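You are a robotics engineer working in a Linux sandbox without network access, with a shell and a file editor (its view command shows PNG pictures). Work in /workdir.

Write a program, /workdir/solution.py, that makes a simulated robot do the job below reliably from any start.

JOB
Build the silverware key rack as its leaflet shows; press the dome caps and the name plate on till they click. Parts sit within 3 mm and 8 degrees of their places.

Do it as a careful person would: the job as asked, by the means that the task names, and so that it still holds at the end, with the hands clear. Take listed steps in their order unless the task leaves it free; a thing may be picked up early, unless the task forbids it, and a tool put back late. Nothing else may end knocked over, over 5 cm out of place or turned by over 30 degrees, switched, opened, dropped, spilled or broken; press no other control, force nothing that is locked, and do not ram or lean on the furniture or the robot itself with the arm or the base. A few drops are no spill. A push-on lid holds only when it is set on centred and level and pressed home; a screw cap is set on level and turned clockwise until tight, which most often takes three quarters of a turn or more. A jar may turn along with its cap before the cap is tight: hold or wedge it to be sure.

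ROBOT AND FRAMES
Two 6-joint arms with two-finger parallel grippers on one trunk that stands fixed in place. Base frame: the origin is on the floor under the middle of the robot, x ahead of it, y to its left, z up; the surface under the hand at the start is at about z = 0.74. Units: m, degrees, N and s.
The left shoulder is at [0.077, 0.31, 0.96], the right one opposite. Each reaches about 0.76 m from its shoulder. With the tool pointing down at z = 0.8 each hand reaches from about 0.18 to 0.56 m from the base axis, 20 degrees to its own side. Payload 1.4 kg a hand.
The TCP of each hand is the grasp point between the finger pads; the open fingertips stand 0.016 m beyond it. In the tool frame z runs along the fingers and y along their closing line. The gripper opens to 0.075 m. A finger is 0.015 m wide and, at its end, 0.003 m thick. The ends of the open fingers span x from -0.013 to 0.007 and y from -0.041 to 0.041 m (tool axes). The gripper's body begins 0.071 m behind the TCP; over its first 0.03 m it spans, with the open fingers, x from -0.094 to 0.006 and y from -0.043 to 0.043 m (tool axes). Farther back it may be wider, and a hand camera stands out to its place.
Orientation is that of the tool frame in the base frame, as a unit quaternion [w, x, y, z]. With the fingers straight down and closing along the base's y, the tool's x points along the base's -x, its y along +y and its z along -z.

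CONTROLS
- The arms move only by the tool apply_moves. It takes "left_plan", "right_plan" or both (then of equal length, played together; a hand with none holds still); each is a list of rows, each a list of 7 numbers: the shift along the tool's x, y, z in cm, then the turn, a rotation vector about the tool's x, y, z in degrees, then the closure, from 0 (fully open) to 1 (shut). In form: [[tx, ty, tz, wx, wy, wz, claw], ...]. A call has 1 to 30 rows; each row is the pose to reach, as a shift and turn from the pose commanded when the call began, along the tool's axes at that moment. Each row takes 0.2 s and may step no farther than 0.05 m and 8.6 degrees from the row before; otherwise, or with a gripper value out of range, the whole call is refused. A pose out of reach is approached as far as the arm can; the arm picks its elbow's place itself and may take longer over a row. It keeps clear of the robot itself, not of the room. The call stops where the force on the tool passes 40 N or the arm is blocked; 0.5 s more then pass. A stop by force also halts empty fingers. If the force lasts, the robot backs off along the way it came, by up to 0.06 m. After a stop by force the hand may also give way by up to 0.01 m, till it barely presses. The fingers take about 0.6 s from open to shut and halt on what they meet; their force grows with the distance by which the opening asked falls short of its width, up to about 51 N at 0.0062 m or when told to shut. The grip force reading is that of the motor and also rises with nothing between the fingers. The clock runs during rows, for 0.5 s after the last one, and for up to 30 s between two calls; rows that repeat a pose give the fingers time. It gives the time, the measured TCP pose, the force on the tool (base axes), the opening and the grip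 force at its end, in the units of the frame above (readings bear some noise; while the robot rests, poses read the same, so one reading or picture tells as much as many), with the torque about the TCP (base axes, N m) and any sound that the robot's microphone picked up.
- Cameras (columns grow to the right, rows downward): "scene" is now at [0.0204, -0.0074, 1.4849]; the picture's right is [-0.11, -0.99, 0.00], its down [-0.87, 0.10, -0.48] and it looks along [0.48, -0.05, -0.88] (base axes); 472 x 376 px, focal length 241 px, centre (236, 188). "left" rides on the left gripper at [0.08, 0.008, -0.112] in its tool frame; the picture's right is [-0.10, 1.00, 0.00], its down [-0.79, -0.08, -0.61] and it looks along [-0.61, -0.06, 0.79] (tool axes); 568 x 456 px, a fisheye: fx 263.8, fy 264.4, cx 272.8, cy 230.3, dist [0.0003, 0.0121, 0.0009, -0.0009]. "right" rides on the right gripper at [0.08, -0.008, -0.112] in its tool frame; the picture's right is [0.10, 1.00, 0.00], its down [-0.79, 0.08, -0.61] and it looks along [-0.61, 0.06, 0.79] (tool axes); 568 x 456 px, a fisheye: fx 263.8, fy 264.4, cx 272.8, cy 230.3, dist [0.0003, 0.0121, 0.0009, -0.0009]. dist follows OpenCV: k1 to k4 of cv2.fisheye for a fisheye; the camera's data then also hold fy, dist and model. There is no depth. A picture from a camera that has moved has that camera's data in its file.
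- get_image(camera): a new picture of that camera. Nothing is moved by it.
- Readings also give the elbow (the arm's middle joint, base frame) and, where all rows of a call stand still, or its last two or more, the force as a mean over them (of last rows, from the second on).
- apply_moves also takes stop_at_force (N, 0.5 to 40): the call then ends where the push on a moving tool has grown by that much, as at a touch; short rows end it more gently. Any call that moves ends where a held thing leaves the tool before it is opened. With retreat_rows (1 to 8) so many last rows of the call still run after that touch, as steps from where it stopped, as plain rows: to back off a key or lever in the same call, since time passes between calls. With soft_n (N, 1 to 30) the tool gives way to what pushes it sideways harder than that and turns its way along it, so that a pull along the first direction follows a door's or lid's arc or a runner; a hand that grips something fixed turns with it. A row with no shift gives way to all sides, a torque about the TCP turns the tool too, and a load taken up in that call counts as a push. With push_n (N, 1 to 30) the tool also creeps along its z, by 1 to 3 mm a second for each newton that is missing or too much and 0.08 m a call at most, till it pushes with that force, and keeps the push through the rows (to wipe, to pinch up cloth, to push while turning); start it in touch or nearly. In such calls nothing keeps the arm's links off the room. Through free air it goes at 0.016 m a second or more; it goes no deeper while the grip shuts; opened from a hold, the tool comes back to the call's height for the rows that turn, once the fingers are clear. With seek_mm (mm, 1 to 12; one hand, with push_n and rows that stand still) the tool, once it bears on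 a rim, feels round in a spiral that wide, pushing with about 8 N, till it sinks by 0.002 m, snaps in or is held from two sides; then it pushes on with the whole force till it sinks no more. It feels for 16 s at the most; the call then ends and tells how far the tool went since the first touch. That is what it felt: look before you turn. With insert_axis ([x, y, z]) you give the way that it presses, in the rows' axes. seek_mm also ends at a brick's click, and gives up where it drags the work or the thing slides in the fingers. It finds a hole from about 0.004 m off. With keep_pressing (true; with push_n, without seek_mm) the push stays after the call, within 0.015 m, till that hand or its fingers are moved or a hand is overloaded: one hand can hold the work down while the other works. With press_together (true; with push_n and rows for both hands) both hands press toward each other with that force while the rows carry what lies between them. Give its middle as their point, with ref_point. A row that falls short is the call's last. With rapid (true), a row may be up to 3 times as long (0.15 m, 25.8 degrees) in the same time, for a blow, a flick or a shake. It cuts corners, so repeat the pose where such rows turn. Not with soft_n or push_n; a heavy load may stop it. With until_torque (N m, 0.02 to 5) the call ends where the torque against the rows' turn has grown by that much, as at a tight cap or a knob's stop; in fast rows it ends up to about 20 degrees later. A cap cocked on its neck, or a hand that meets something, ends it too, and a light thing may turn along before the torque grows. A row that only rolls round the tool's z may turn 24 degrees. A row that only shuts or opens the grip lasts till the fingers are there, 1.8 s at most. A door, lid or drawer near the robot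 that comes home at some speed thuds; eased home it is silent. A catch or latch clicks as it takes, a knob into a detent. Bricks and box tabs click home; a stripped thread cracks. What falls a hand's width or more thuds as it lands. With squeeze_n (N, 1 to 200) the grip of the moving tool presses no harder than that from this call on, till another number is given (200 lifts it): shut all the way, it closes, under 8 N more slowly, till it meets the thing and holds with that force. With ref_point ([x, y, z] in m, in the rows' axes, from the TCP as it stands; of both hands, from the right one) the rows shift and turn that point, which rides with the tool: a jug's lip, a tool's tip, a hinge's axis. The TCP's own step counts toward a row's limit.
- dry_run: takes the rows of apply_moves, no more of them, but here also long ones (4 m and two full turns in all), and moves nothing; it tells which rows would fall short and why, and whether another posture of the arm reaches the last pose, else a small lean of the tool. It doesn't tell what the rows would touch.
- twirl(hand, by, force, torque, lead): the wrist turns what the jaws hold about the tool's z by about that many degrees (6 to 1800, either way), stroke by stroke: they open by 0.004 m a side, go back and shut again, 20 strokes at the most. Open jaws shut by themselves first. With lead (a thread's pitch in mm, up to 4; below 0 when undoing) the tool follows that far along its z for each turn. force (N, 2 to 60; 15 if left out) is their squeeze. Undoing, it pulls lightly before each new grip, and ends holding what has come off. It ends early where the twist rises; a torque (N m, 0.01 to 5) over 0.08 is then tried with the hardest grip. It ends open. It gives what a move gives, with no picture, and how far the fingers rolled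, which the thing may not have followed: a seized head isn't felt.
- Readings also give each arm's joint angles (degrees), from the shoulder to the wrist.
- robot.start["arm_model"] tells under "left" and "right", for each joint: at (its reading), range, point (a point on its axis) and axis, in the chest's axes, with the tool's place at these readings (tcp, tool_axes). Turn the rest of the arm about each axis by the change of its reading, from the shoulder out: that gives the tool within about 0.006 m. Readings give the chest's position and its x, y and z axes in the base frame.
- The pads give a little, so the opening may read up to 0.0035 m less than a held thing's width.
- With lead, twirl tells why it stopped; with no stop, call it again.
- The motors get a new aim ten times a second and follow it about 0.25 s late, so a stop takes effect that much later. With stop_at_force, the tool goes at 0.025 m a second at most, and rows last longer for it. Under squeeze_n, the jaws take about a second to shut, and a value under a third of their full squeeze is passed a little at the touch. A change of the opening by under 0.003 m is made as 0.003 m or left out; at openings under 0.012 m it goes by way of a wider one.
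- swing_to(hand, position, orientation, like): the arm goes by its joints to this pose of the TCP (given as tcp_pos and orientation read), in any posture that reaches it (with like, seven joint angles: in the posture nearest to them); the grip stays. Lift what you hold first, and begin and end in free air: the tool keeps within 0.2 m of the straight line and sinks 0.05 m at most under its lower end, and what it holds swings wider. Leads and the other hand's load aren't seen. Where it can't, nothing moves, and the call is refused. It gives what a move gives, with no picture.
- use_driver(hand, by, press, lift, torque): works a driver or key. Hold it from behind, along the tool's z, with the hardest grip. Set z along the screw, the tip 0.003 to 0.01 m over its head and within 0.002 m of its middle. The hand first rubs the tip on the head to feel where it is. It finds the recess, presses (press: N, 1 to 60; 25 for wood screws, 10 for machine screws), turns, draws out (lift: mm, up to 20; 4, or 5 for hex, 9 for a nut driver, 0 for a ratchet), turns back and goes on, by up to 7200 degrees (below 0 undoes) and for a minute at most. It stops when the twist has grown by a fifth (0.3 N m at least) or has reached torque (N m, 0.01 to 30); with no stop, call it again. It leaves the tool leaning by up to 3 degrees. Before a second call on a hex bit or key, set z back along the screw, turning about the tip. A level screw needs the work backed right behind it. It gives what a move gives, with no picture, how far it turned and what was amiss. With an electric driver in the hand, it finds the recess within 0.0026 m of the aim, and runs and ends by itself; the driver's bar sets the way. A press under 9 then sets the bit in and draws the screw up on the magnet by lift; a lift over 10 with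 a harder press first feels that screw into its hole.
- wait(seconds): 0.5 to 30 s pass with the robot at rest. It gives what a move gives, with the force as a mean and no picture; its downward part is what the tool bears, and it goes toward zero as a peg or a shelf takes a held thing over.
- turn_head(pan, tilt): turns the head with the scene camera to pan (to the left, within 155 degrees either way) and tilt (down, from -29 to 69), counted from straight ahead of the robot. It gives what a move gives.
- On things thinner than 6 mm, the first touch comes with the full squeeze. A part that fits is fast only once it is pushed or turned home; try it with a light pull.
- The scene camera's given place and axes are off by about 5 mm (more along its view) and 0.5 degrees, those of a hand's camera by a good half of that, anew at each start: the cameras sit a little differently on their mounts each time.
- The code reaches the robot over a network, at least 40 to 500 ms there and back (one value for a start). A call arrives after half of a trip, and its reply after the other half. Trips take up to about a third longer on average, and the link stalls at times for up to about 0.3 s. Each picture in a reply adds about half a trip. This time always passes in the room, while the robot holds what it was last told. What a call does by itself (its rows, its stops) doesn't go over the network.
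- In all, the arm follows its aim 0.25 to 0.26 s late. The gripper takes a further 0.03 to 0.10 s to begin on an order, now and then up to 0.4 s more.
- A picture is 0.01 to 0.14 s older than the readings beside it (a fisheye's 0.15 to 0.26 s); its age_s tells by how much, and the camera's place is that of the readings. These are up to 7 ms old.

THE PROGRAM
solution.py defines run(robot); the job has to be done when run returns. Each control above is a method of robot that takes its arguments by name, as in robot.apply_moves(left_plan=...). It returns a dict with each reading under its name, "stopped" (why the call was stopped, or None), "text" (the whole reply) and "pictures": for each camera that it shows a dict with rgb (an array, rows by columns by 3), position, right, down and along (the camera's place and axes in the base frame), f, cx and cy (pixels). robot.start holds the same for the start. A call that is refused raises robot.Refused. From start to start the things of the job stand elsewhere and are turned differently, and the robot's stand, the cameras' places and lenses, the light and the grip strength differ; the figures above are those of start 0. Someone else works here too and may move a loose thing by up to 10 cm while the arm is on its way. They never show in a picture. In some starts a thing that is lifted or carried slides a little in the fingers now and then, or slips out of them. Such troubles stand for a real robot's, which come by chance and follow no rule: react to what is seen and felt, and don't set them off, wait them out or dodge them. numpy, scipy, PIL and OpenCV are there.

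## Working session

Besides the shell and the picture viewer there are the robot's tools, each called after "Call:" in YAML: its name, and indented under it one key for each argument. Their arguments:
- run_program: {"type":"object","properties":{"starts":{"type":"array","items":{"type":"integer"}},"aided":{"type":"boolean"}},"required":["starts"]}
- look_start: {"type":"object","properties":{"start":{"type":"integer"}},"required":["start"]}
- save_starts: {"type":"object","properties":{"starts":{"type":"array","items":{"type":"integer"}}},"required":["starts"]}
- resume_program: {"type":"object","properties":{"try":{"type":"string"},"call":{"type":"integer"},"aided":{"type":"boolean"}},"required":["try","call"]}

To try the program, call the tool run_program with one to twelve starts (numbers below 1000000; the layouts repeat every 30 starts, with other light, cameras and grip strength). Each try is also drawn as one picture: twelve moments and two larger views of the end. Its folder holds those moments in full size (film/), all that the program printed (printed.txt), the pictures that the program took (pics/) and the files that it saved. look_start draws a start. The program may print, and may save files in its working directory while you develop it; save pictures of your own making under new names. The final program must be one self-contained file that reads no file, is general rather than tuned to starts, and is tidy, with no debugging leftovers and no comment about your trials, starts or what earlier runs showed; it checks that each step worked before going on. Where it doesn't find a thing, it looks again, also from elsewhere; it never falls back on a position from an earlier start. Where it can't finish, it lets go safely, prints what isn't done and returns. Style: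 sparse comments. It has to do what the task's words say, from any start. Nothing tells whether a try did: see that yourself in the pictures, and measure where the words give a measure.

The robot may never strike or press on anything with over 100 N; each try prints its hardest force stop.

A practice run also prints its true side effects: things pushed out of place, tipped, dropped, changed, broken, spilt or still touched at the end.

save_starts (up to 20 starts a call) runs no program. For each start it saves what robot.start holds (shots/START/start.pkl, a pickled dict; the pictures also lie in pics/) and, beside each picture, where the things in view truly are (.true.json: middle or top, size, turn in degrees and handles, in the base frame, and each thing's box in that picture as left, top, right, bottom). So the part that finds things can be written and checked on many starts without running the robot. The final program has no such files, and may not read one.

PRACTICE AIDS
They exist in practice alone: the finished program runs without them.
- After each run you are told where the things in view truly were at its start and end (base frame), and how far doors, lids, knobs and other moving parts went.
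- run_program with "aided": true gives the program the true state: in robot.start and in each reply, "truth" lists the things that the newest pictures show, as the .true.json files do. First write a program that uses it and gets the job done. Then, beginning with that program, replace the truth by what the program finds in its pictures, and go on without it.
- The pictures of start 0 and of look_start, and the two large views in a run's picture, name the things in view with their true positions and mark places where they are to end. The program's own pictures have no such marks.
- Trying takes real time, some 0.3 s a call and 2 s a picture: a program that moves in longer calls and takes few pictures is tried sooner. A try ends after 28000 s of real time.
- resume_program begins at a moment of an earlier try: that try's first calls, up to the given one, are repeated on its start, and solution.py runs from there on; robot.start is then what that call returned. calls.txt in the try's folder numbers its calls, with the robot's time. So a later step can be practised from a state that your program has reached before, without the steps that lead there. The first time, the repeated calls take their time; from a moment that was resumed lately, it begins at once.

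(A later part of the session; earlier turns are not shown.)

```bash
cd /workdir && cat src/d_world.py src/e_see.py
```

```text
# ---------------------------------------------------------------- where the plank, boards and hands are

def find_slabs(view):
    """Finds the plank and the two boards in a picture from the head: (x, y, yaw) by name."""
    cell = 2.5 * MM
    spots = grid(np.arange(0.12, 0.82, cell), np.arange(-0.66, 0.72, cell), [TABLE + 0.01])[:, :, 0]
    uv = view.project(spots)
    free = view.sample(view.free, uv) > 0.9
    red = view.sample(view.red, uv)
    light = np.log(view.sample(view.rgb, uv).mean(-1) + 4)
    middle = free & (np.abs(spots[..., 0] - 0.45) < 0.2) & (np.abs(spots[..., 1]) < 0.4)
    green = middle & (red < np.percentile(red[middle], 50))
    red -= np.median(red[green])
    light -= np.median(light[green])
    found = {}
    for name in SLABS:
        half = np.array(SLABS[name][:2])
        shade = np.clip((0.12 - light) / 0.15, -1, 1) if name == 'plank' else 1
        inner = np.where(free, np.clip((red - 0.1) / 0.07, -1, shade), 0).astype(np.float32)
        outer = np.maximum((red - 0.2) / 0.12, (light - 0.3) / 0.15)
        outer = np.where(free, np.clip(outer, -0.5, 1), 0.5).astype(np.float32)
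        aside = np.maximum(np.abs(spots[..., 1]) - (0.25 if name == 'plank' else 0.5), 0)
        offsets = grid(*[np.arange(-70, 71) * cell] * 2)
        best = (-np.inf,)
        for yaw in np.arange(0, np.pi, 3 * DEG):
            out = (np.abs(offsets @ turn(Z, yaw)[:2, :2]) - half).max(-1)
            body = np.where(out < -0.015, 0.25, out < 0).astype(np.float32)
            rim = ((out > 2 * MM) & (out < 12 * MM)).astype(np.float32)
            score = cv2.filter2D(inner, -1, body / body.sum()) - cv2.filter2D(outer, -1, rim / rim.sum()) - 3 * aside
            at = np.unravel_index(score.argmax(), score.shape)
            best = max(best, (score[at], *spots[at][:2], yaw))
        if best[0] > 0.75:
            found[name] = np.array(best[1:])
            taken = (np.abs((spots[..., :2] - best[1:3]) @ turn(Z, best[3])[:2, :2]) - half).max(-1) < 3 * MM
            red[taken] = 0
    return found


class World:
    """Kalman filter over the errors of both arms and the places of the three slabs."""
    SLOT = {'left': slice(0, 12), 'right': slice(12, 24),
            'plank': slice(24, 27), 'hook board': slice(27, 30), 'trim board': slice(30, 33)}
    BIAS = np.array([0.8, 0.8, 1.2, 2.5, 2.5, 3.5]) * DEG
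    SLACK = np.array([2.5 * MM] * 3 + [0.6 * DEG] * 3)

    def __init__(self, robot):
        self.x = np.zeros(33)
        self.P = np.diag(np.r_[self.BIAS, self.SLACK, self.BIAS, self.SLACK, np.ones(9)] ** 2)
        self.known = set()
        self.pins = np.zeros(len(PINS), bool)
        self.plate_on = False
        self.arms = [Arm(robot, side, self.x[self.SLOT[side]]) for side in ('left', 'right')]

    def slab(self, name):
        """Pose of the middle of a slab's top."""
        x, y, yaw = self.x[self.SLOT[name]]
        return pose((x, y, TABLE + SLABS[name][2]), Z * yaw)

    def put(self, name, place, shift, angle):
        slot = self.SLOT[name]
        self.x[slot] = place
        self.P[slot] = self.P[:, slot] = 0
        self.loosen(name, shift, angle)
        self.known.add(name)

    def loosen(self, name, shift, angle):
        slot = self.SLOT[name]
        self.P[slot, slot] += np.diag([shift, shift, angle]) ** 2

    def support(self, points, margin=-2 * MM):
        """Height of the table or slab under these points."""
        height = np.full(points.shape[:-1], TABLE)
        for name in self.known:
            on = (np.abs(apply(inv(self.slab(name)), points)[..., :2]) - margin < SLABS[name][:2]).all(-1)
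            height[on] = TABLE + SLABS[name][2]
        return height

    def age(self, arm):
        """An arm's slack is forgotten as it moves."""
        slack = slice(self.SLOT[arm.side].start + 6, self.SLOT[arm.side].stop)
        keep = 0.96 * np.exp(-norm(arm.q - arm.seen_at) / (25 * DEG))
        arm.seen_at = arm.q.copy()
        self.x[slack] *= keep
        self.P[slack] *= keep
        self.P[:, slack] *= keep
        self.P[slack, slack] += np.diag(self.SLACK ** 2) * (1 - keep ** 2)
        for name in self.known:
            self.loosen(name, 0.2 * MM, 0.1 * DEG)

    def sight(self, arm, view, name, points, tangents):
        """Pixels and normals of those edge points of a slab that show, and how the state moves them."""
        T = self.slab(name)
        points, tangents = apply(T, points), tangents @ T[:3, :3].T
        distance = norm(points - view.eye, axis=1)
        shown = view.sees(points) & (distance < 0.4) & (view.eye[2] - points[:, 2] > 0.4 * distance)
        if shown.sum() < 5:
            return None
        points = points[shown]
        uv, normal, slope = view.lines(points, tangents[shown])
        tool, jacobian = arm.chain.forward(arm.q + arm.bias)
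        H = np.zeros((len(points), len(self.x)))
        hand = -np.c_[slope, np.cross(points - tool[:3, 3], slope)]
        H[:, self.SLOT[arm.side]] = np.c_[hand @ jacobian, hand]
        H[:, self.SLOT[name]] = np.c_[slope[:, :2], np.cross(points - T[:3, 3], slope)[:, 2]]
        return uv, normal, H

    def match(self, arm, view):
        """Registers a hand picture. A slab that isn't where it was is sought nearby, else forgotten."""
        self.age(arm)
        x, P, doubted = self.x.copy(), self.P, set()
        while True:
            found = self.register(arm, view)
            poor = [name for name, (hit, sought) in found.items() if hit < 0.55 * sought - 6]
            if not poor:
                return found
            self.x[:], self.P = x, P
            for name in poor:
                self.loosen(name, 10 * MM, 4 * DEG)
                if name in doubted:
                    self.known.discard(name)
                doubted.add(name)

    def slide(self, arm, view):
        """Shifts the state along the plank till its pins line up: the long edges don't tell that."""
        plank, pins = self.slab('plank'), PINS[self.pins][:, [0, 1, 3]] * [1, 1, 0.6]
        shifts = np.arange(-16, 16.1, 0.5) * MM
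        uv = view.project(apply(plank, pins + shifts[:, None, None] * X))
        score = (view.sample(view.spots, uv) * view.sample(view.free, uv)).sum(1)
        best = (score * np.exp(-(shifts / 0.03) ** 2)).argmax()
        if score[best] > 0.5 and abs(shifts[best]) > 0.6 * MM:
            tool, jacobian = arm.chain.forward(arm.q + arm.bias)
            hand = -np.r_[plank[:3, 0], np.cross(apply(plank, pins.mean(0)) - tool[:3, 3], plank[:3, 0])]
            row = np.zeros(len(self.x))
            row[self.SLOT[arm.side]], row[self.SLOT['plank']] = np.r_[hand @ jacobian, hand], plank[:3, 0]
            self.x += self.P @ row * shifts[best] / (row @ self.P @ row + (0.3 * MM) ** 2)

    def register(self, arm, view):
        """Fits the state to the slabs' edges in a picture. Returns the points found and sought on each."""
        prior, P, information = self.x.copy(), self.P, inv(self.P)
        wood = np.clip(view.red - np.percentile(view.red[view.free > 0], 15), 0.08, 0.36)
        light = 0.3 * np.log(np.maximum(view.rgb @ np.float32([1, -0.25, -0.25]), 0) + 20) + 0.3 * wood
        found, spread = {}, 40
        for level in (40, 30, 20, 12, 8, 5, 4, 3, 3, 3):
            if level > 1.5 * spread + 5:
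                continue
            view.T = arm.tool @ arm.mount
            if level == 4 and 'plank' in found and self.pins.any():
                self.slide(arm, view)
                view.T = arm.tool @ arm.mount
            rows, spread = [], 0
            for name in self.known:
                eye = apply(inv(self.slab(name)), view.eye)
                points, tangents = slab_edges(name, eye)
                if seen := self.sight(arm, view, name, points, tangents):
                    uv, normal, H = seen
                    doubt = 3 * np.sqrt(((H @ P) * H).sum(1).max())
                    spread = max(spread, doubt)
                    image = wood if name == 'plank' else light
                    offset, ok = view.step_edges(image, uv, normal, min(level, int(doubt) + 4), 0.09)
                    rows.append((H, offset, ok))
                    found[name] = (ok & (np.abs(offset) < 1.5)).sum(), len(ok)
                if name == 'plank' and level <= 4 and self.pins.any():
                    if seen := self.sight(arm, view, name, *pin_edges(PINS[self.pins], eye)):
                        offset, ok = view.step_edges(view.yellow, *seen[:2], 2, 0.12, 1.75)
                        rows.append((seen[2], offset, 2 * ok))
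                if name == 'plank' and level <= 4 and self.plate_on:
                    points, tangents = PLATE.edges(eye - PLATE_SEAT)
                    if seen := self.sight(arm, view, name, points + PLATE_SEAT, tangents):
                        rows.append((seen[2], *view.any_edges(*seen[:2], 2)))
            if not rows:
                break
            H, offset, ok = [np.concatenate(part) for part in zip(*rows)]
            scale, step = max(level / 3, 1), np.zeros(len(self.x))
            for _ in range(4):
                weight = ok / (1 + ((offset - H @ step) / scale) ** 2) ** 2 / (2 * scale) ** 2
                total = information + H.T @ (H * weight[:, None])
                step = np.linalg.solve(total, H.T @ (weight * offset) + information @ (prior - self.x))
            self.x += step
            self.P = inv(total)
        view.T = arm.tool @ arm.mount
        return found


# ---------------------------------------------------------------- finding parts

LEVEL = [5 * MM] * 3 + [1e-3, 1e-3, 0.1]


class Part:
    def __init__(self, shape, T, match=0, weakest=0):
        self.shape, self.T, self.match = shape, T, match
        strictness = 0.3 if shape is CAP else np.interp(tilt(T) / DEG, [25, 40], [0.3, 0.7])
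        self.score = match + (weakest - match) * strictness

    @property
    def body(self):
        return apply(self.T, self.shape.body)

    @property
    def middle(self):
        return apply(self.T, self.shape.body.mean(0))


def measure(shape, T, view, reach):
    """Looks for a part's outline: edge points, pixels per metre, offsets and clarity."""
    points, tangents = shape.edges(apply(inv(T), view.eye))
    points = apply(T, points)
    shown = view.sees(points)
    if shown.sum() < 6:
        return points[:0], points[:0], np.zeros(0), np.zeros(0)
    uv, normal, slope = view.lines(points[shown], tangents[shown] @ T[:3, :3].T)
    if shape is CAP:
        offset, clear = view.step_edges(view.metal, uv, normal, reach, 0.2, 2)
        bore = shape.sections(apply(inv(T), points[shown])) == 3
        if bore.any():
            offset[bore], clear[bore] = view.step_edges(-view.light, uv[bore], normal[bore], reach, 0.15, 2)
    else:
        offset, clear = view.any_edges(uv, normal, reach)
        rim = shape.sections(apply(inv(T), points[shown])) == 0
        if shape is PLATE and rim.any():
            offset[rim], clear[rim] = view.step_edges(view.brass, uv[rim], normal[rim], reach, 0.12, 2)
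    return points[shown], slope, offset, clear


def fit(shape, T, views, doubt, reaches=(5, 4, 3, 2, 2), floor=None, about=None):
    """Fits a part's outline to pictures, starting from pose T.

    `doubt` is how far it may be from there, in shift and in turn about its middle or a given point of it.
    With `floor`, its lowest point rests on the heights that this function gives.
    Glare widens an outline, so that is fitted along with the pose.
    """
    pivot = pose(shape.body.mean(0) if about is None else about)
    start = now = T @ pivot
    information = np.diag(np.r_[np.repeat(doubt, 6 // len(doubt)), 0.02 if shape is CAP else 0.5] ** -2.0)
    for reach in reaches:
        T = now @ inv(pivot)
        points, slope, offset, clear = [np.concatenate(part) for part in
                                        zip(*[measure(shape, T, view, reach) for view in views])]
        glare = shape.sections(apply(inv(T), points)) == 0
        H = np.c_[slope, np.cross(points - now[:3, 3], slope), glare]
        fixed, pull = information.copy(), information @ np.r_[gap(start, now), 0]
        if floor:
            body = apply(T, shape.body)
            height = body[:, 2] - floor(body)
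            row = np.r_[Z, np.cross(body[height.argmin()] - now[:3, 3], Z), 0]
            fixed += np.outer(row, row) / (0.7 * MM) ** 2
            pull -= row * height.min() / (0.7 * MM) ** 2
        step, scale = np.zeros(7), reach / 3
        for _ in range(3):
            weighted = H.T * clear / (1 + ((offset - H @ step) / scale) ** 2) / (1.5 * scale) ** 2
            step = np.linalg.solve(fixed + weighted @ H, pull + weighted @ offset)
        now = nudge(now, step[:6])
    T = now @ inv(pivot)
    return Part(shape, T, *rate(shape, T, views))


def agreement(shape, T, view, field, poses):
    """How well each outline point of a part near T lies on an edge, for several poses; also its weight."""
    points, tangents = shape.edges(apply(inv(T), view.eye))
    uv, ahead = [view.project(p @ poses[:, :3, :3].transpose(0, 2, 1) + poses[:, None, :3, 3])
                 for p in (points, points + 1e-4 * tangents)]
    angle = 2 * np.arctan2(*(ahead - uv).transpose(2, 0, 1)[::-1])
    on_edge = -(view.sample(field, uv) * np.dstack([np.cos(angle), np.sin(angle)])).sum(-1)
    uv0 = view.project(apply(T, points))
    crowd = np.exp(-((uv0[:, None] - uv0) ** 2).sum(-1) / 2.5 ** 2).sum(1)
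    return on_edge, (view.sample(view.free, uv) > 0.9) / crowd, shape.sections(points)


def rate(shape, T, views):
    """How well the pictures bear out a part's outline, from 0 to 1: in all, and where they do so least."""
    hits, total = np.zeros(3), np.zeros(3)
    for view in views:
        on_edge, weight, section = agreement(shape, T, view, view.grain, T[None])
        hits += np.bincount(section % 3, (on_edge * weight)[0], 3)
        total += np.bincount(section % 3, weight[0], 3)
    return hits.sum() / (total.sum() + 5), (hits / (total + 3)).min()


def track(part, view):
    """Fits a part that was measured before to a new picture, also from the shift that suits it best."""
    shape = part.shape
    poses = np.array([nudge(part.T, d) for d in grid(*[np.arange(-7, 8) * MM] * 2, [0]).reshape(-1, 3)])
    on_edge, weight, _ = agreement(shape, part.T, view, blur(view.grain, 1), poses)
    doubt = [3 * MM, 3 * MM, 1.5 * MM, 0.005, 0.005, 0.001 if shape is CAP else 0.03]
    near, far = [fit(shape, T, [view], doubt) for T in (part.T, poses[(on_edge * weight).sum(1).argmax()])]
    return far if far.match > near.match + 0.08 else near


def refine(part, views, floor):
    """Fits a flat part again from the tilts that suit the pictures best, and from lying level."""
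    shape, pivot = part.shape, pose(part.shape.PIVOT)
    at = part.T @ pivot
    angles = np.arange(-27, 28, 3) * DEG
    poses = np.array([at @ pose(w=w) @ inv(pivot) for w in grid(angles, angles, [0]).reshape(-1, 3)])
    score = 0
    for view in views:
        on_edge, weight, _ = agreement(shape, part.T, view, blur(view.grain, 1.5), poses)
        score += (on_edge * weight).sum(1).reshape(len(angles), -1)
    starts = [poses[i * len(angles) + j] for i, j in peaks(score, 3, 2)]
    found = [part] + [fit(shape, T, views, (5 * MM, 0.08), floor=floor) for T in starts]
    best = max(found, key=lambda part: part.score)
    if tilt(best.T) < 30 * DEG:
        T = pose(apply(best.T, shape.PIVOT), Z * heading(best.T[:3, 0])) @ inv(pivot)
        level = fit(shape, T, views, LEVEL, floor=floor)
        if level.score > best.score - 0.04:
            return level
    return best


def peaks(score, count, apart):
    """Indices of the highest separate values of a map."""
    score, out = score.copy(), []
    for _ in range(count):
        at = np.unravel_index(score.argmax(), score.shape)
        out.append(at)
        cv2.circle(score, (int(at[1]), int(at[0])), apart, -9, -1)
    return out


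def outline_guesses(shape, rests, view, clean, centre, radius, floor, cache, count=4):
    """Slides the level edges of a part, lying each way, over the picture laid out on level planes."""
    cell, rise, margin = 2 * MM, 4 * MM, 36
    half = int(radius / cell)
    size = 2 * half + 1

    def response(level, direction):
        if level not in cache:
            span = np.arange(-2 * (half + margin), 2 * (half + margin) + 1) * cell / 2
            uv = view.project(grid(centre[0] + span, centre[1] + span, [TABLE + level * rise])[:, :, 0])
            field = edge_field(blur(view.sample(view.rgb, uv), 0.6), 0.03) * view.sample(clean, uv)[..., None]
            cache[level] = blur(field, 1.2)[::2, ::2]
        if (level, direction) not in cache:
            angle = direction * np.pi / 6
            cache[level, direction] = cache[level] @ np.float32([np.cos(angle), -np.sin(angle)])
        return cache[level, direction]

    best, which, poses = np.full((size, size), -9, np.float32), np.zeros((size, size), int), []
    for rest in rests:
        rest = rest @ pose(-shape.body.mean(0))
        rest[2, 3] += floor - apply(rest, shape.body)[:, 2].min()
        points, tangents = shape.edges(apply(inv(rest), Z * 2))
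        points, tangents = apply(rest, points), tangents @ rest[:3, :3].T
        level = np.abs(tangents[:, 2]) < 0.55
        level &= ~np.triu(norm(points[:, None, :2] - points[:, :2], axis=-1) < 1.5 * MM, 1).any(1)
        for yaw in np.arange(0, 360, 5) * DEG:
            spin = turn(Z, yaw)
            cells = np.round((apply(spin, points[level]) - TABLE * Z) / [cell, cell, rise]).astype(int)
            directions = np.round((heading(tangents[level].T) + yaw) / np.pi * 12).astype(int) % 12
            score = np.zeros_like(best)
            for (i, j, k), direction in zip((cells + [margin, margin, 0]).tolist(), directions.tolist()):
                score += response(k, direction)[i:i + size, j:j + size]
            score /= level.sum() + 10
            which[score > best] = len(poses)
            best = np.maximum(best, score)
            poses.append(spin @ rest)
    return [pose((*(centre[:2] + (np.array(at) - half) * cell), 0)) @ poses[which[at]]
            for at in peaks(best, count, 10) if best[at] > 0.08]


def cap_guesses(view, centre, radius, floor, count=8):
    """Round spots of a cap's size that are yellower than what lies around them."""
    span = np.arange(-radius - 0.02, radius + 0.02, MM)
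    spots = grid(centre[0] + span, centre[1] + span, [floor + 7 * MM])[:, :, 0]
    uv = view.project(spots)
    reach = norm(grid(*[np.arange(-16, 17)] * 2), axis=-1)
    brass = cv2.morphologyEx(view.sample(view.metal, uv), cv2.MORPH_TOPHAT, np.uint8(reach < 16))
    inside, around = (reach > 3) & (reach < 8.5), (reach > 12.5) & (reach < 16)
    score = cv2.filter2D(np.minimum(brass, 0.5) * view.sample(view.free, uv), -1,
                         np.float32(inside / inside.sum() - around / around.sum()))
    return [spots[at] for at in peaks(score, count, 12) if score[at] > 0.17]


def plate_guesses(view, centre, radius):
    """Strips of brass of the plate's size, at the heights at which it may lie."""
    cell = 2 * MM
    span = np.arange(-radius - 0.06, radius + 0.06, cell)
    spots = grid(centre[0] + span, centre[1] + span, [TABLE + 0.014])[:, :, 0]
    uv = view.project(spots)
    brass = view.sample(view.brass, uv) * view.sample(view.free, uv)
    offsets = grid(*[np.arange(-36, 37) * cell] * 2)
    yaws, scores = np.arange(0, 180, 3) * DEG, []
    for yaw in yaws:
        out = (np.abs(offsets @ turn(Z, yaw)[:2, :2]) - [56 * MM, 11 * MM]).max(-1)
        body, rim = out < 0, (out > 2 * MM) & (out < 10 * MM)
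        scores.append(cv2.filter2D(brass, -1, np.float32(body / body.sum() - rim / rim.sum())))
    best = np.max(scores, axis=0)
    return [pose(spots[at] + (view.eye - spots[at]) * lift / (view.eye[2] - spots[at][2]),
                 Z * (yaws[np.argmax([score[at] for score in scores])] + spin)) @ pose(-PLATE.PIVOT)
            for at in peaks(best, 2, 30) if best[at] > 0.1 for lift in (-8 * MM, 2 * MM, 12 * MM) for spin in (0, np.pi)]


def bore_contrast(poses, view):
    """How much darker a cap's bore is than the even face around it, for several poses."""
    rings = np.vstack([arc(r * MM, r * MM, 0, 360, 12)[0] for r in (2.2, 5.5, 7)])
    uv = view.project(rings @ poses[:, :3, :3].transpose(0, 2, 1) + poses[:, None, :3, 3])
    light = view.sample(view.light, uv)
    low, high = np.percentile(light[:, 12:], [15, 85], axis=1)
    shows = (unit(poses[:, :3, 3] - view.eye) * poses[:, :3, 2]).sum(1) > 0.25
    shows &= view.sample(view.free, uv).min(1) > 0.5
    return shows * (low - np.percentile(light[:, :12], 35, axis=1) - 0.5 * (high - low) - 0.05)


def snugness(cap, views):
    """How closely the edges in the pictures follow a cap's outline, but for an even widening."""
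    hits, total = 0, 5
    for view in views:
        offset, clear = measure(CAP, cap.T, view, 3)[2:]
        total += len(offset)
        if clear.any():
            hits += np.sum(1 / (1 + ((offset[clear] - np.median(offset[clear])) / 0.5) ** 2))
    return hits / total


def at_edge(cap, floor):
    return np.ptp(floor(cap.middle + arc(13 * MM, 13 * MM, 0, 360, 12)[0], 0)) > 0


def fit_cap(middle, views, floor):
    """Fits a cap near a point: upright, tipped over a board's edge, on its side or on its dome."""
    def lying(yaw, angle):
        return pose(middle, Z * yaw * DEG) @ turn(X, angle * DEG) @ pose(-CAP.PIVOT)

    found = [fit(CAP, lying(0, 0), views, (8 * MM, 0.01), (6, 4, 3, 2), floor)]
    middle = apply(found[0].T, CAP.PIVOT)
    starts = [lying(yaw, angle) for angle in (30, 90) for yaw in range(0, 360, 45)]
    turned = [lying(yaw, angle) for angle in (90, 150) for yaw in range(0, 360, 30)] + [lying(0, 180)]
    for view in views:
        facing = [T for T in turned if unit(middle - view.eye) @ T[:3, 2] > 0.3]
        poses = np.array([nudge(T, d) for T in facing for d in grid(*[np.arange(-4, 5) * MM] * 2, [0]).reshape(-1, 3)])
        contrast = bore_contrast(poses, view).reshape(len(facing), -1)
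        starts += [poses[i * 81 + row.argmax()] for i, row in enumerate(contrast) if row.max() > 0.1]
    found += [fit(CAP, T, views, (3 * MM, 0.12), (3, 3, 2), floor) for T in starts]
    found.append(fit(CAP, lying(0, 180), views, (3 * MM, 0.02), (3, 3, 2), floor))
    bores = np.array([bore_contrast(np.array([part.T for part in found]), view) for view in views])
    score = 1.25 * np.clip(bores, -0.2, 0.2).sum(0) / np.maximum((bores != 0).sum(0), 1)
    score += [part.match + snugness(part, views) - 0.03 * (part is not found[0])
              - 0.2 * (8 * DEG < tilt(part.T) < 70 * DEG and not at_edge(part, floor)) for part in found]
    return found[score.argmax()]


def distinct(parts, least):
    """The best of each group of overlapping finds."""
    out = []
    for part in sorted(parts, key=lambda part: -part.score):
        if part.score > least and not any(same(part, other) for other in out):
            out.append(part)
    return out


def same(part, other):
    """Whether a find is just another part that is already known, or a piece of the plate."""
    if other.shape is PLATE and part.shape is CAP:
        return bool(np.all(np.abs(apply(inv(other.T), part.middle)[:2]) < [58 * MM, 13 * MM]))
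    apart = (12 if part.shape is CAP else 20) * MM
    return type(part.shape) is type(other.shape) and norm(part.middle - other.middle) < apart


def detect_caps(world, views, centre, radius):
    spots = [Part(CAP, pose(p - CAP.PIVOT), 1, 1)
             for view in views for p in cap_guesses(view, centre, radius, TABLE + 4 * MM)]
    return distinct([fit_cap(spot.middle, views, world.support) for spot in distinct(spots, 0)], 0.42)


def detect_plate(world, views, centre, radius):
    found = []
    for view in views:
        for T in plate_guesses(view, centre, radius):
            found.append(fit(PLATE, fit(PLATE, T, [view], LEVEL).T, views, LEVEL))
    found = [refine(part, views, None) for part in distinct(found, 0.3)[:1]]
    return [refine(part, views, world.support) if min(part.body[:, 2] - world.support(part.body)) < 4 * MM else part
            for part in found]


def detect_hooks(world, views, centre, radius):
    rough, floor = [], world.support
    for view in views:
        cache, clean = {}, view.free.copy()
        for name in world.known:
            T = world.slab(name)
            outline = view.project(apply(T, slab_edges(name, apply(inv(T), view.eye))[0]))
            cv2.polylines(clean, [np.int32(outline.round())], True, 0, 5)
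        for shape in (FORK, SPOON):
            for rests in shape.rests():
                for T in outline_guesses(shape, rests, view, clean, centre, radius, TABLE + 4 * MM, cache):
                    ray = view.eye - apply(T, shape.PIVOT)
                    rough += [fit(shape, nudge(T, ray * lift / ray[2]), [view], (6 * MM, 0.12), floor=floor)
                              for lift in (4 * MM, -4 * MM)]
    found = []
    for shape in (FORK, SPOON):
        for part in distinct([part for part in rough if part.shape is shape], 0.2)[:8]:
            found.append(refine(fit(shape, part.T, views, (5 * MM, 0.1), floor=floor), views, floor))
    return distinct(found, 0.4)


def detect(world, views, shape, centre, radius):
    """The parts that the pictures show around a point: caps, the plate, or hooks of both kinds."""
    finder = detect_caps if shape is CAP else detect_plate if shape is PLATE else detect_hooks
    return finder(world, views, centre, radius)
```

```bash
cd /workdir && cat src/f_plan.py; cat dev/ringset.py; cat lg.sh; cat dev/vw.py; cat build.py; ls dev src
```

```text
# ---------------------------------------------------------------- planning

class Planner:
    """Chooses grasps and places that the arm reaches without touching anything else."""
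    BACKWARD, FORWARD = -35 * DEG, 45 * DEG

    def __init__(self, world, arm, obstacles, misses):
        self.world, self.arm, self.obstacles, self.misses = world, arm, obstacles, misses
        self.grips = None

    def bend(self, T, rise=25 * MM):
        """How far the elbow stays bent at a pose and above it, 0 out of reach. A straight arm is unsteady."""
        if apply(T, WRIST)[1] < min(T[1, 3], -0.33) - 0.09:  # a wall stands at the table's right end
            return 0
        raised = self.arm.solve(nudge(T, Z * rise), 3 * DEG)
        q = None if raised is None else self.arm.solve(T, 3 * DEG)
        return 0 if q is None else min(q[2], raised[2])

    def missed(self, T):
        return any(norm(gap(T, miss) * [1, 1, 1, 0.07, 0.07, 0.07]) < 15 * MM for miss in self.misses)

    def headroom(self, T, opening):
        points = apply(T, hand_points(opening))
        return (points[:, 2] - self.world.support(points, 2 * MM)).min()

    def room(self, T, opening, width):
        if self.headroom(T, opening) < -0.5 * MM:
            return -1
        return hand_clearance(T, self.obstacles, opening, width)

    def in_sight(self, T):
        """How far the obstacles stay from the line between camera and fingertips."""
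        line = apply(T, PAD + np.linspace(0.15, 0.6, 10)[:, None] * (EYE - PAD))
        return norm(self.obstacles[:, None] - line, axis=-1).min()

    def over(self, shape, seat, held, bend=38 * DEG):
        """The best tool pose that has a part, held so, on its seat; None if there is none."""
        options = []
        for spin in np.arange(0, 360, 15) * DEG if shape is CAP else [0]:
            T = seat @ turn(Z, spin) @ inv(held)
            room = 6 * MM
            if shape is CAP:
                room = min(room, self.room(T, 26 * MM, 18 * MM), self.in_sight(T) - 5 * MM)
            if room > MM and (bent := self.bend(T)) > bend:
                options.append((room / MM + 8 * min(bent, 80 * DEG) - abs(self.arm.solve(T)[5]), T))
        return max(options, key=lambda option: option[0])[1] if options else None

    def fitting_grips(self, shape, seat):
        """For each pitch of the hand, the grips in which this arm can bring a part to its seat."""
        if self.grips is None:
            self.grips = []
            for pitch in shape.PITCHES * DEG:
                grips = [tool_pose(point + shape.LIFT * Z, heading(side * line) + np.pi / 2)
                         @ turn(Y, -pitch) @ pose(-PAD)
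                         for point, line, _, _ in shape.holds()[:None if shape is CAP else 1]
                         for side in ((1,) if isinstance(shape, Hook) else (1, -1))]
                fits = [self.over(shape, seat, inv(grip), 52 * DEG) is not None
                        for grip in grips[:1 if shape is CAP else None]]
                self.grips.append([grip for grip, fit in zip(grips, itertools.cycle(fits)) if fit])
        return self.grips

    def exact_grasp(self, part, seat):
        """A grasp of a level part with which it can go straight to its seat."""
        shape = part.shape
        width, opening = shape.holds()[0][2:]
        if tilt(part.T) > 4 * DEG or shape is CAP and at_edge(part, self.world.support):
            return None
        for grips in self.fitting_grips(shape, seat):
            options = []
            for grip in grips:
                T = part.T @ grip
                room = 0 if self.missed(T) else self.room(T, opening, width)
                if room > 2 * MM and (bent := self.bend(T)) > 40 * DEG:
                    options.append((min(room / MM, 6) + 3 * min(bent, 70 * DEG) - abs(self.arm.solve(T)[5]), grip))
            if options:
                return max(options, key=lambda option: option[0])[1], opening
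        return None

    def fingertips(self, point):
        """A pose with the shut fingertips on a point."""
        out = heading(point - self.arm.chain.points[0])
        for lean in np.arange(0, 25, 4) * DEG:
            poses = [tool_pose(point + TIP * Z, out + np.pi + swing, lean * np.array([np.sin(out), -np.cos(out), 0]))
                     @ pose(-PAD) for swing in np.array([0, 30, -30, 60, -60, 90, -90]) * DEG]
            for T in poses:
                if self.room(T, 0, 0) > 3 * MM and self.bend(T) > 55 * DEG and self.bend(nudge(T, -0.07 * Z)):
                    return T
        raise Trouble('a part cannot be pressed')

    def righting(self, up):
        """The pitch that brings a held part most upright, given its top in tool axes, and the tilt left."""
        wanted = np.arctan2(-up[0], -up[2])
        pitch = np.clip(wanted, self.BACKWARD, self.FORWARD)
        return wanted - pitch, max(abs(wanted - pitch), abs(np.arcsin(up[1])) - 20 * DEG)

    def any_grasp(self, part):
        """The grasp from which a part can be set down most upright."""
        options = []
        pitches, rolls = np.arange(-35, 46, 5) * DEG, np.array([0, 8, -8, 15, -15, 22, -22]) * DEG
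        for rank, (point, line, width, opening) in enumerate(part.shape.holds()):
            for y in np.outer([1, -1], part.T[:3, :3] @ line):
                base = pose(apply(part.T, point))
                z = unit(y * y[2] - Z)
                base[:3, :3] = np.array([np.cross(y, z), y, z]).T
                for roll, pitch in itertools.product(rolls, pitches):
                    T = base @ turn(Y, -pitch) @ turn(X, roll) @ pose(-PAD)
                    if abs(T[2, 1]) < 0.42:
                        left = self.righting(T[:3, :3].T @ part.T[:3, 2])[1]
                        cost = (2 * max(left - 8 * DEG, 0) + abs(roll) + abs(T[2, 1]) + 0.4 * abs(pitch)
                                + (part.shape is not CAP) * rank)
                        options += [(cost + 40 * lift, nudge(T, Z * lift), width, opening)
                                    for lift in np.array([2, 4, 6]) * MM]
        options.sort(key=lambda option: option[0])
        for least in (4 * MM, 1.5 * MM):
            for cost, T, width, opening in options:
                if least > 2 * MM and cost > options[0][0] + 0.8:
                    break
                if (self.room(T, opening, width) > least and self.bend(T, 15 * MM) and not self.missed(T)
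                        and hand_clearance(T, part.body, opening, opening) > 2 * MM):
                    return inv(part.T) @ T, opening
        return None

    def places(self, held):
        """Tool poses that set a held part on free table as upright as can be, the likeliest first."""
        shape, up, sign = held.shape, held.T[:3, 2], self.arm.sign
        lacking = self.righting(up)[0]
        upright = pose(w=Rotation.align_vectors([Z], [up])[0].as_rotvec())
        spots = [(x, sign * y) for x in (0.33, 0.29, 0.37, 0.25) for y in (0.3, 0.26, 0.34, 0.22)]
        spots += [(x, 0.02 + sign * y) for x in (0.42, 0.46) for y in (0.2, 0.1, 0)]
        for ease, spot in itertools.product(np.array([0, 5, 12]) * DEG, spots):
            options = []
            for yaw in np.arange(0, 360, 15) * DEG:
                T = turn(Z, yaw) @ upright @ turn(Y, lacking + ease * np.sign(lacking))
                body = apply(T @ held.T, shape.body)
                T = nudge(T, np.r_[spot - body[:, :2].mean(0), TABLE + 1.5 * MM - body[:, 2].min()])
                T = nudge(T, Z * max(0, 0.5 * MM - self.headroom(T, self.arm.opening + 12 * MM)))
                body = apply(T @ held.T, shape.body)
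                if (norm(body[::4, None, :2] - self.obstacles[::3, :2], axis=-1).min() > 25 * MM
                        and self.world.support(body, 25 * MM).max() == TABLE
                        and self.room(T, 45 * MM, 0) > 8 * MM and self.bend(T) > 35 * DEG):
                    across = abs(T[:2, 0] @ unit(self.arm.chain.points[0][:2] - spot))
                    options.append((across if abs(lacking) > 30 * DEG else abs(self.arm.solve(T)[5]), T))
            yield from [T for _, T in sorted(options, key=lambda option: option[0])][:2 if shape is CAP else None]

    def put_down(self, held, seat, takers):
        """Where to set a held part down, if possible so that one of these planners can take it to its seat."""
        places = self.places(held)
        first = next(places, None)
        if first is None:
            raise Trouble('no free place on the table')
        if abs(self.righting(held.T[:3, 2])[0]) < 30 * DEG:
            for T in itertools.chain([first], places) if takers else ():
                if any(taker.exact_grasp(Part(held.shape, level(T @ held.T, held.shape)), seat) for taker in takers):
                    return T
        return first


def level(T, shape):
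    """How a part that is let go nearly upright comes to lie on the table."""
    T = pose(apply(T, shape.PIVOT), Z * heading(T[:3, 0])) @ pose(-shape.PIVOT)
    T[2, 3] = TABLE
    return T


def flat(place):
    return pose((place[0], place[1], TABLE + SLABS['plank'][2]), Z * place[2])


def plank_route(start, goal, obstacles):
    """Places (x, y, yaw) through which the plank can slide to the goal, turning where there is room."""
    routes = []
    twist = wrap(goal[2] - start[2])
    for x, y, share, angle in itertools.product((0.32, 0.335), np.arange(-0.14, 0.2, 0.03), (0, 1),
                                                (twist, twist - 2 * np.pi * np.sign(twist))):
        stops = np.array([start, [x, y, start[2]], [x, y, start[2] + angle], [*goal[:2], start[2] + angle]])
        if share:
            stops = stops[[0, 3]]
        lengths = norm(np.diff(stops, axis=0) * [1, 1, 0.15], axis=1)
        route = np.vstack([np.linspace(a, b, int(d / 0.02) + 2)[1:] for a, b, d in zip(stops, stops[1:], lengths)])
        cost = lengths.sum()
        for place in route:
            T = flat(place)
            inside = (SLABS['plank'][:2] - np.abs(apply(inv(T), obstacles)[:, :2])).min(1).max()
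            nearest = apply(T, np.c_[CORNERS * SLABS['plank'][:2], np.zeros(4)])[:, 0].min()
            cost += 3 * max(inside + 0.012, 0) + 10 * max(inside, 0) + 20 * max(0.16 - nearest, 0)
        routes.append((cost, route))
    return min(routes, key=lambda route: route[0])[1]


def plank_grasp(arms, start, route, plate_on):
    """The pinch across two pins, or the plate, that takes the plank farthest along a route: arm, grip, opening, places."""
    pinches = [(stud - 18.4 * MM * Y, camera, 56 * MM, 3) for stud in STUDS for camera in (0, np.pi)]
    pinches += [(stud - 38 * MM * Y, camera, 30 * MM, 0) for stud in STUDS for camera in (np.pi / 2, -np.pi / 2)]
    if plate_on:
        pinches = [(PLATE_SEAT, camera, 32 * MM, 0) for camera in (0, np.pi)]
    options = []
    for arm, (point, camera, opening, firmness), pitch in itertools.product(arms, pinches, (0, 12, 24, 36, -12, -24)):
        grip = tool_pose(point + TIP * Z, camera) @ turn(Y, -pitch * DEG) @ pose(-PAD)
        last, count = arm.solve(nudge(flat(start) @ grip, 0.02 * Z), 4 * DEG), 0
        for place in route if last is not None else ():
            q = arm.solve(nudge(flat(place) @ grip, 0.01 * Z), 4 * DEG)
            if q is None or np.abs(q - last).max() > 1:
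                break
            last, count = q, count + 1
        if count:
            options.append((count + firmness - 20 * abs(point[0]) - abs(pitch) / 12, arm, grip, opening, route[:count]))
    if not options:
        raise Trouble('the plank is out of reach')
    return max(options, key=lambda option: option[0])[1:]
from ds import *
import re,ast,os
R=[]
for f in sorted(glob.glob('/workdir/runs/02[79]*/log.txt')):
    run=f.split('/')[-2]
    for l in open(f):
        if "detect [(" in l:
            ns=[int(x) for x in re.findall(r'\[v(\d+) ',l)][-2:]
            if len(ns)<2: continue
            V=[getview(run,n) for n in ns];w=V[1][0];V=[v for _,v in V]
            for name,p,tl,sc in ast.literal_eval(l[l.index('detect')+7:]):
                p=np.array(p)*MM
                T=[t for v in V for t in v.d['truth'] if name in t['name'] or name in('fork','spoon') and ' hook' in t['name']]
                real=any(norm(t['centre'][:2]-p[:2])<.045 for t in T)
                ring=np.r_[p[:2],TABLE]+arc(.04,.04,0,360,24)[0];out=[]
                for th in (.06,.1):
                    h=n=0
                    for v in V:
                        lit=v.rgb.mean(-1)>40;g=lit&(v.red<np.percentile(v.red[lit],20));red=v.red-np.median(v.red[g])
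                        s=v.sees(ring);ok=(v.sample(red,v.project(ring))<th)|(w.support(ring,5*MM)>TABLE);h+=(ok&s).sum();n+=s.sum()
                    out.append(h/max(n,1))
                R.append((real,round(out[0],2),round(out[1],2),run,ns,name,(p*1e3).round().tolist(),tl,sc))
print(len(R))
for r in sorted([r for r in R if r[0]])[:10]: print(*r)
F=sorted([r for r in R if not r[0]]);print(len(F))
for r in F[::-1][:28]: print(*r)
#!/bin/bash
# lg.sh RUN FROM_PATTERN N
awk -v p="$2" 'index($0,p){f=1} f' runs/$1/log.txt | grep -v '^$\|^STATE\|^> free_hands\|^[a-z]*: ' | sed -e 's/\[v\([0-9]*\) t[0-9]*\]/v\1/g' -e 's/  */ /g' -e 's/\.0,/,/g' -e 's/\.0\]/]/g' -e 's/; the commanded pose.*//' | cut -c1-${4:-200} | head -${3:-40}
from ds import *
# vw.py RUN n[:x0,y0,x1,y1] ... overlay from the saved pkl (raw pixel coords)
run=sys.argv[1];A=sys.argv[2:];cols=1 if len(A)==1 else 2 if len(A)<=4 else 3;W=1500//cols if cols>1 else 1100;box=[0,0,568,320];ims=[]
for a in A:
    n,*b=a.split(':');run,n=n.split('/') if '/' in n else (run,n);box=list(map(int,b[0].split(','))) if b else box
    w,v=getview(run,int(n));s=W/(box[2]-box[0])
    im=np.clip(cv2.resize(cv2.imdecode(v.d['pic']['rgb'],1)[box[1]:box[3],box[0]:box[2]],None,fx=s,fy=s,interpolation=cv2.INTER_CUBIC)*1.25,0,255).astype(np.uint8)
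    def dots(P,c):
        for p in (v.project(P)+.5-box[:2])*s-.5:
            if np.abs(p).max()<4000: cv2.circle(im,(int(round(p[0])),int(round(p[1]))),1,c,-1)
    for k,T in v.slabs.items():
        e=apply(inv(T),v.eye);dots(apply(T,slab_edges(k,e)[0]),(255,0,255))
        if k=='plank': dots(apply(T,pin_edges(PINS,e)[0]),(0,255,255))
    f=glob.glob(f'/workdir/runs/{run}*/m{int(n):03d}.pkl')
    for P,c in pickle.load(open(f[0],'rb')) if f else []: dots(P,c)
    cv2.putText(im,n,(3,16),0,.6,(255,255,0),2);ims.append(im[:,:W])
H=max(i.shape[0] for i in ims);ims=[np.pad(i,((0,H-i.shape[0]),(0,W-i.shape[1]),(0,0))) for i in ims]
sheet(ims,cols)
import sys,glob
parts=[f for f in sorted(glob.glob('/workdir/src/[a-y]_*.py'))]
src=''.join(open(f).read() for f in parts)
open('/workdir/dev/sol.py','w').write(src)
if len(sys.argv)>1:
    if sys.argv[1]!='final': src+='\n\n'+open('/workdir/exp/dbg.py').read()+'\n'+open(f'/workdir/exp/{sys.argv[1]}.py').read()
    open('/workdir/solution.py','w').write(src)
dev:
V10.pkl
V4.pkl
__pycache__
capev.py
capset.py
capset2.py
ds.py
e1.py
e2.py
e3.py
e4.py
ed.py
k2.py
kin.py
mo.py
mock.py
mont.py
pf.py
plankviews.pkl
ringset.py
slabset.py
sol.py
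t1.py
t10.py
t11.py
t2.py
t3.py
t4.py
t5.py
t6.py
t7.py
t8.py
t9.py
u1.py
u10.py
u11.py
u12.py
u13.py
u2.py
u3.py
u4.py
u5.py
u6.py
u7.py
u8.py
u9.py
v0.py
vw.py
w1.py
w2.py
w3.py
w4.py
w5.py
w6.py
w7.py

src:
a_core.py
b_shapes.py
c_arm.py
d_world.py
e_see.py
f_plan.py
g_job.py
```

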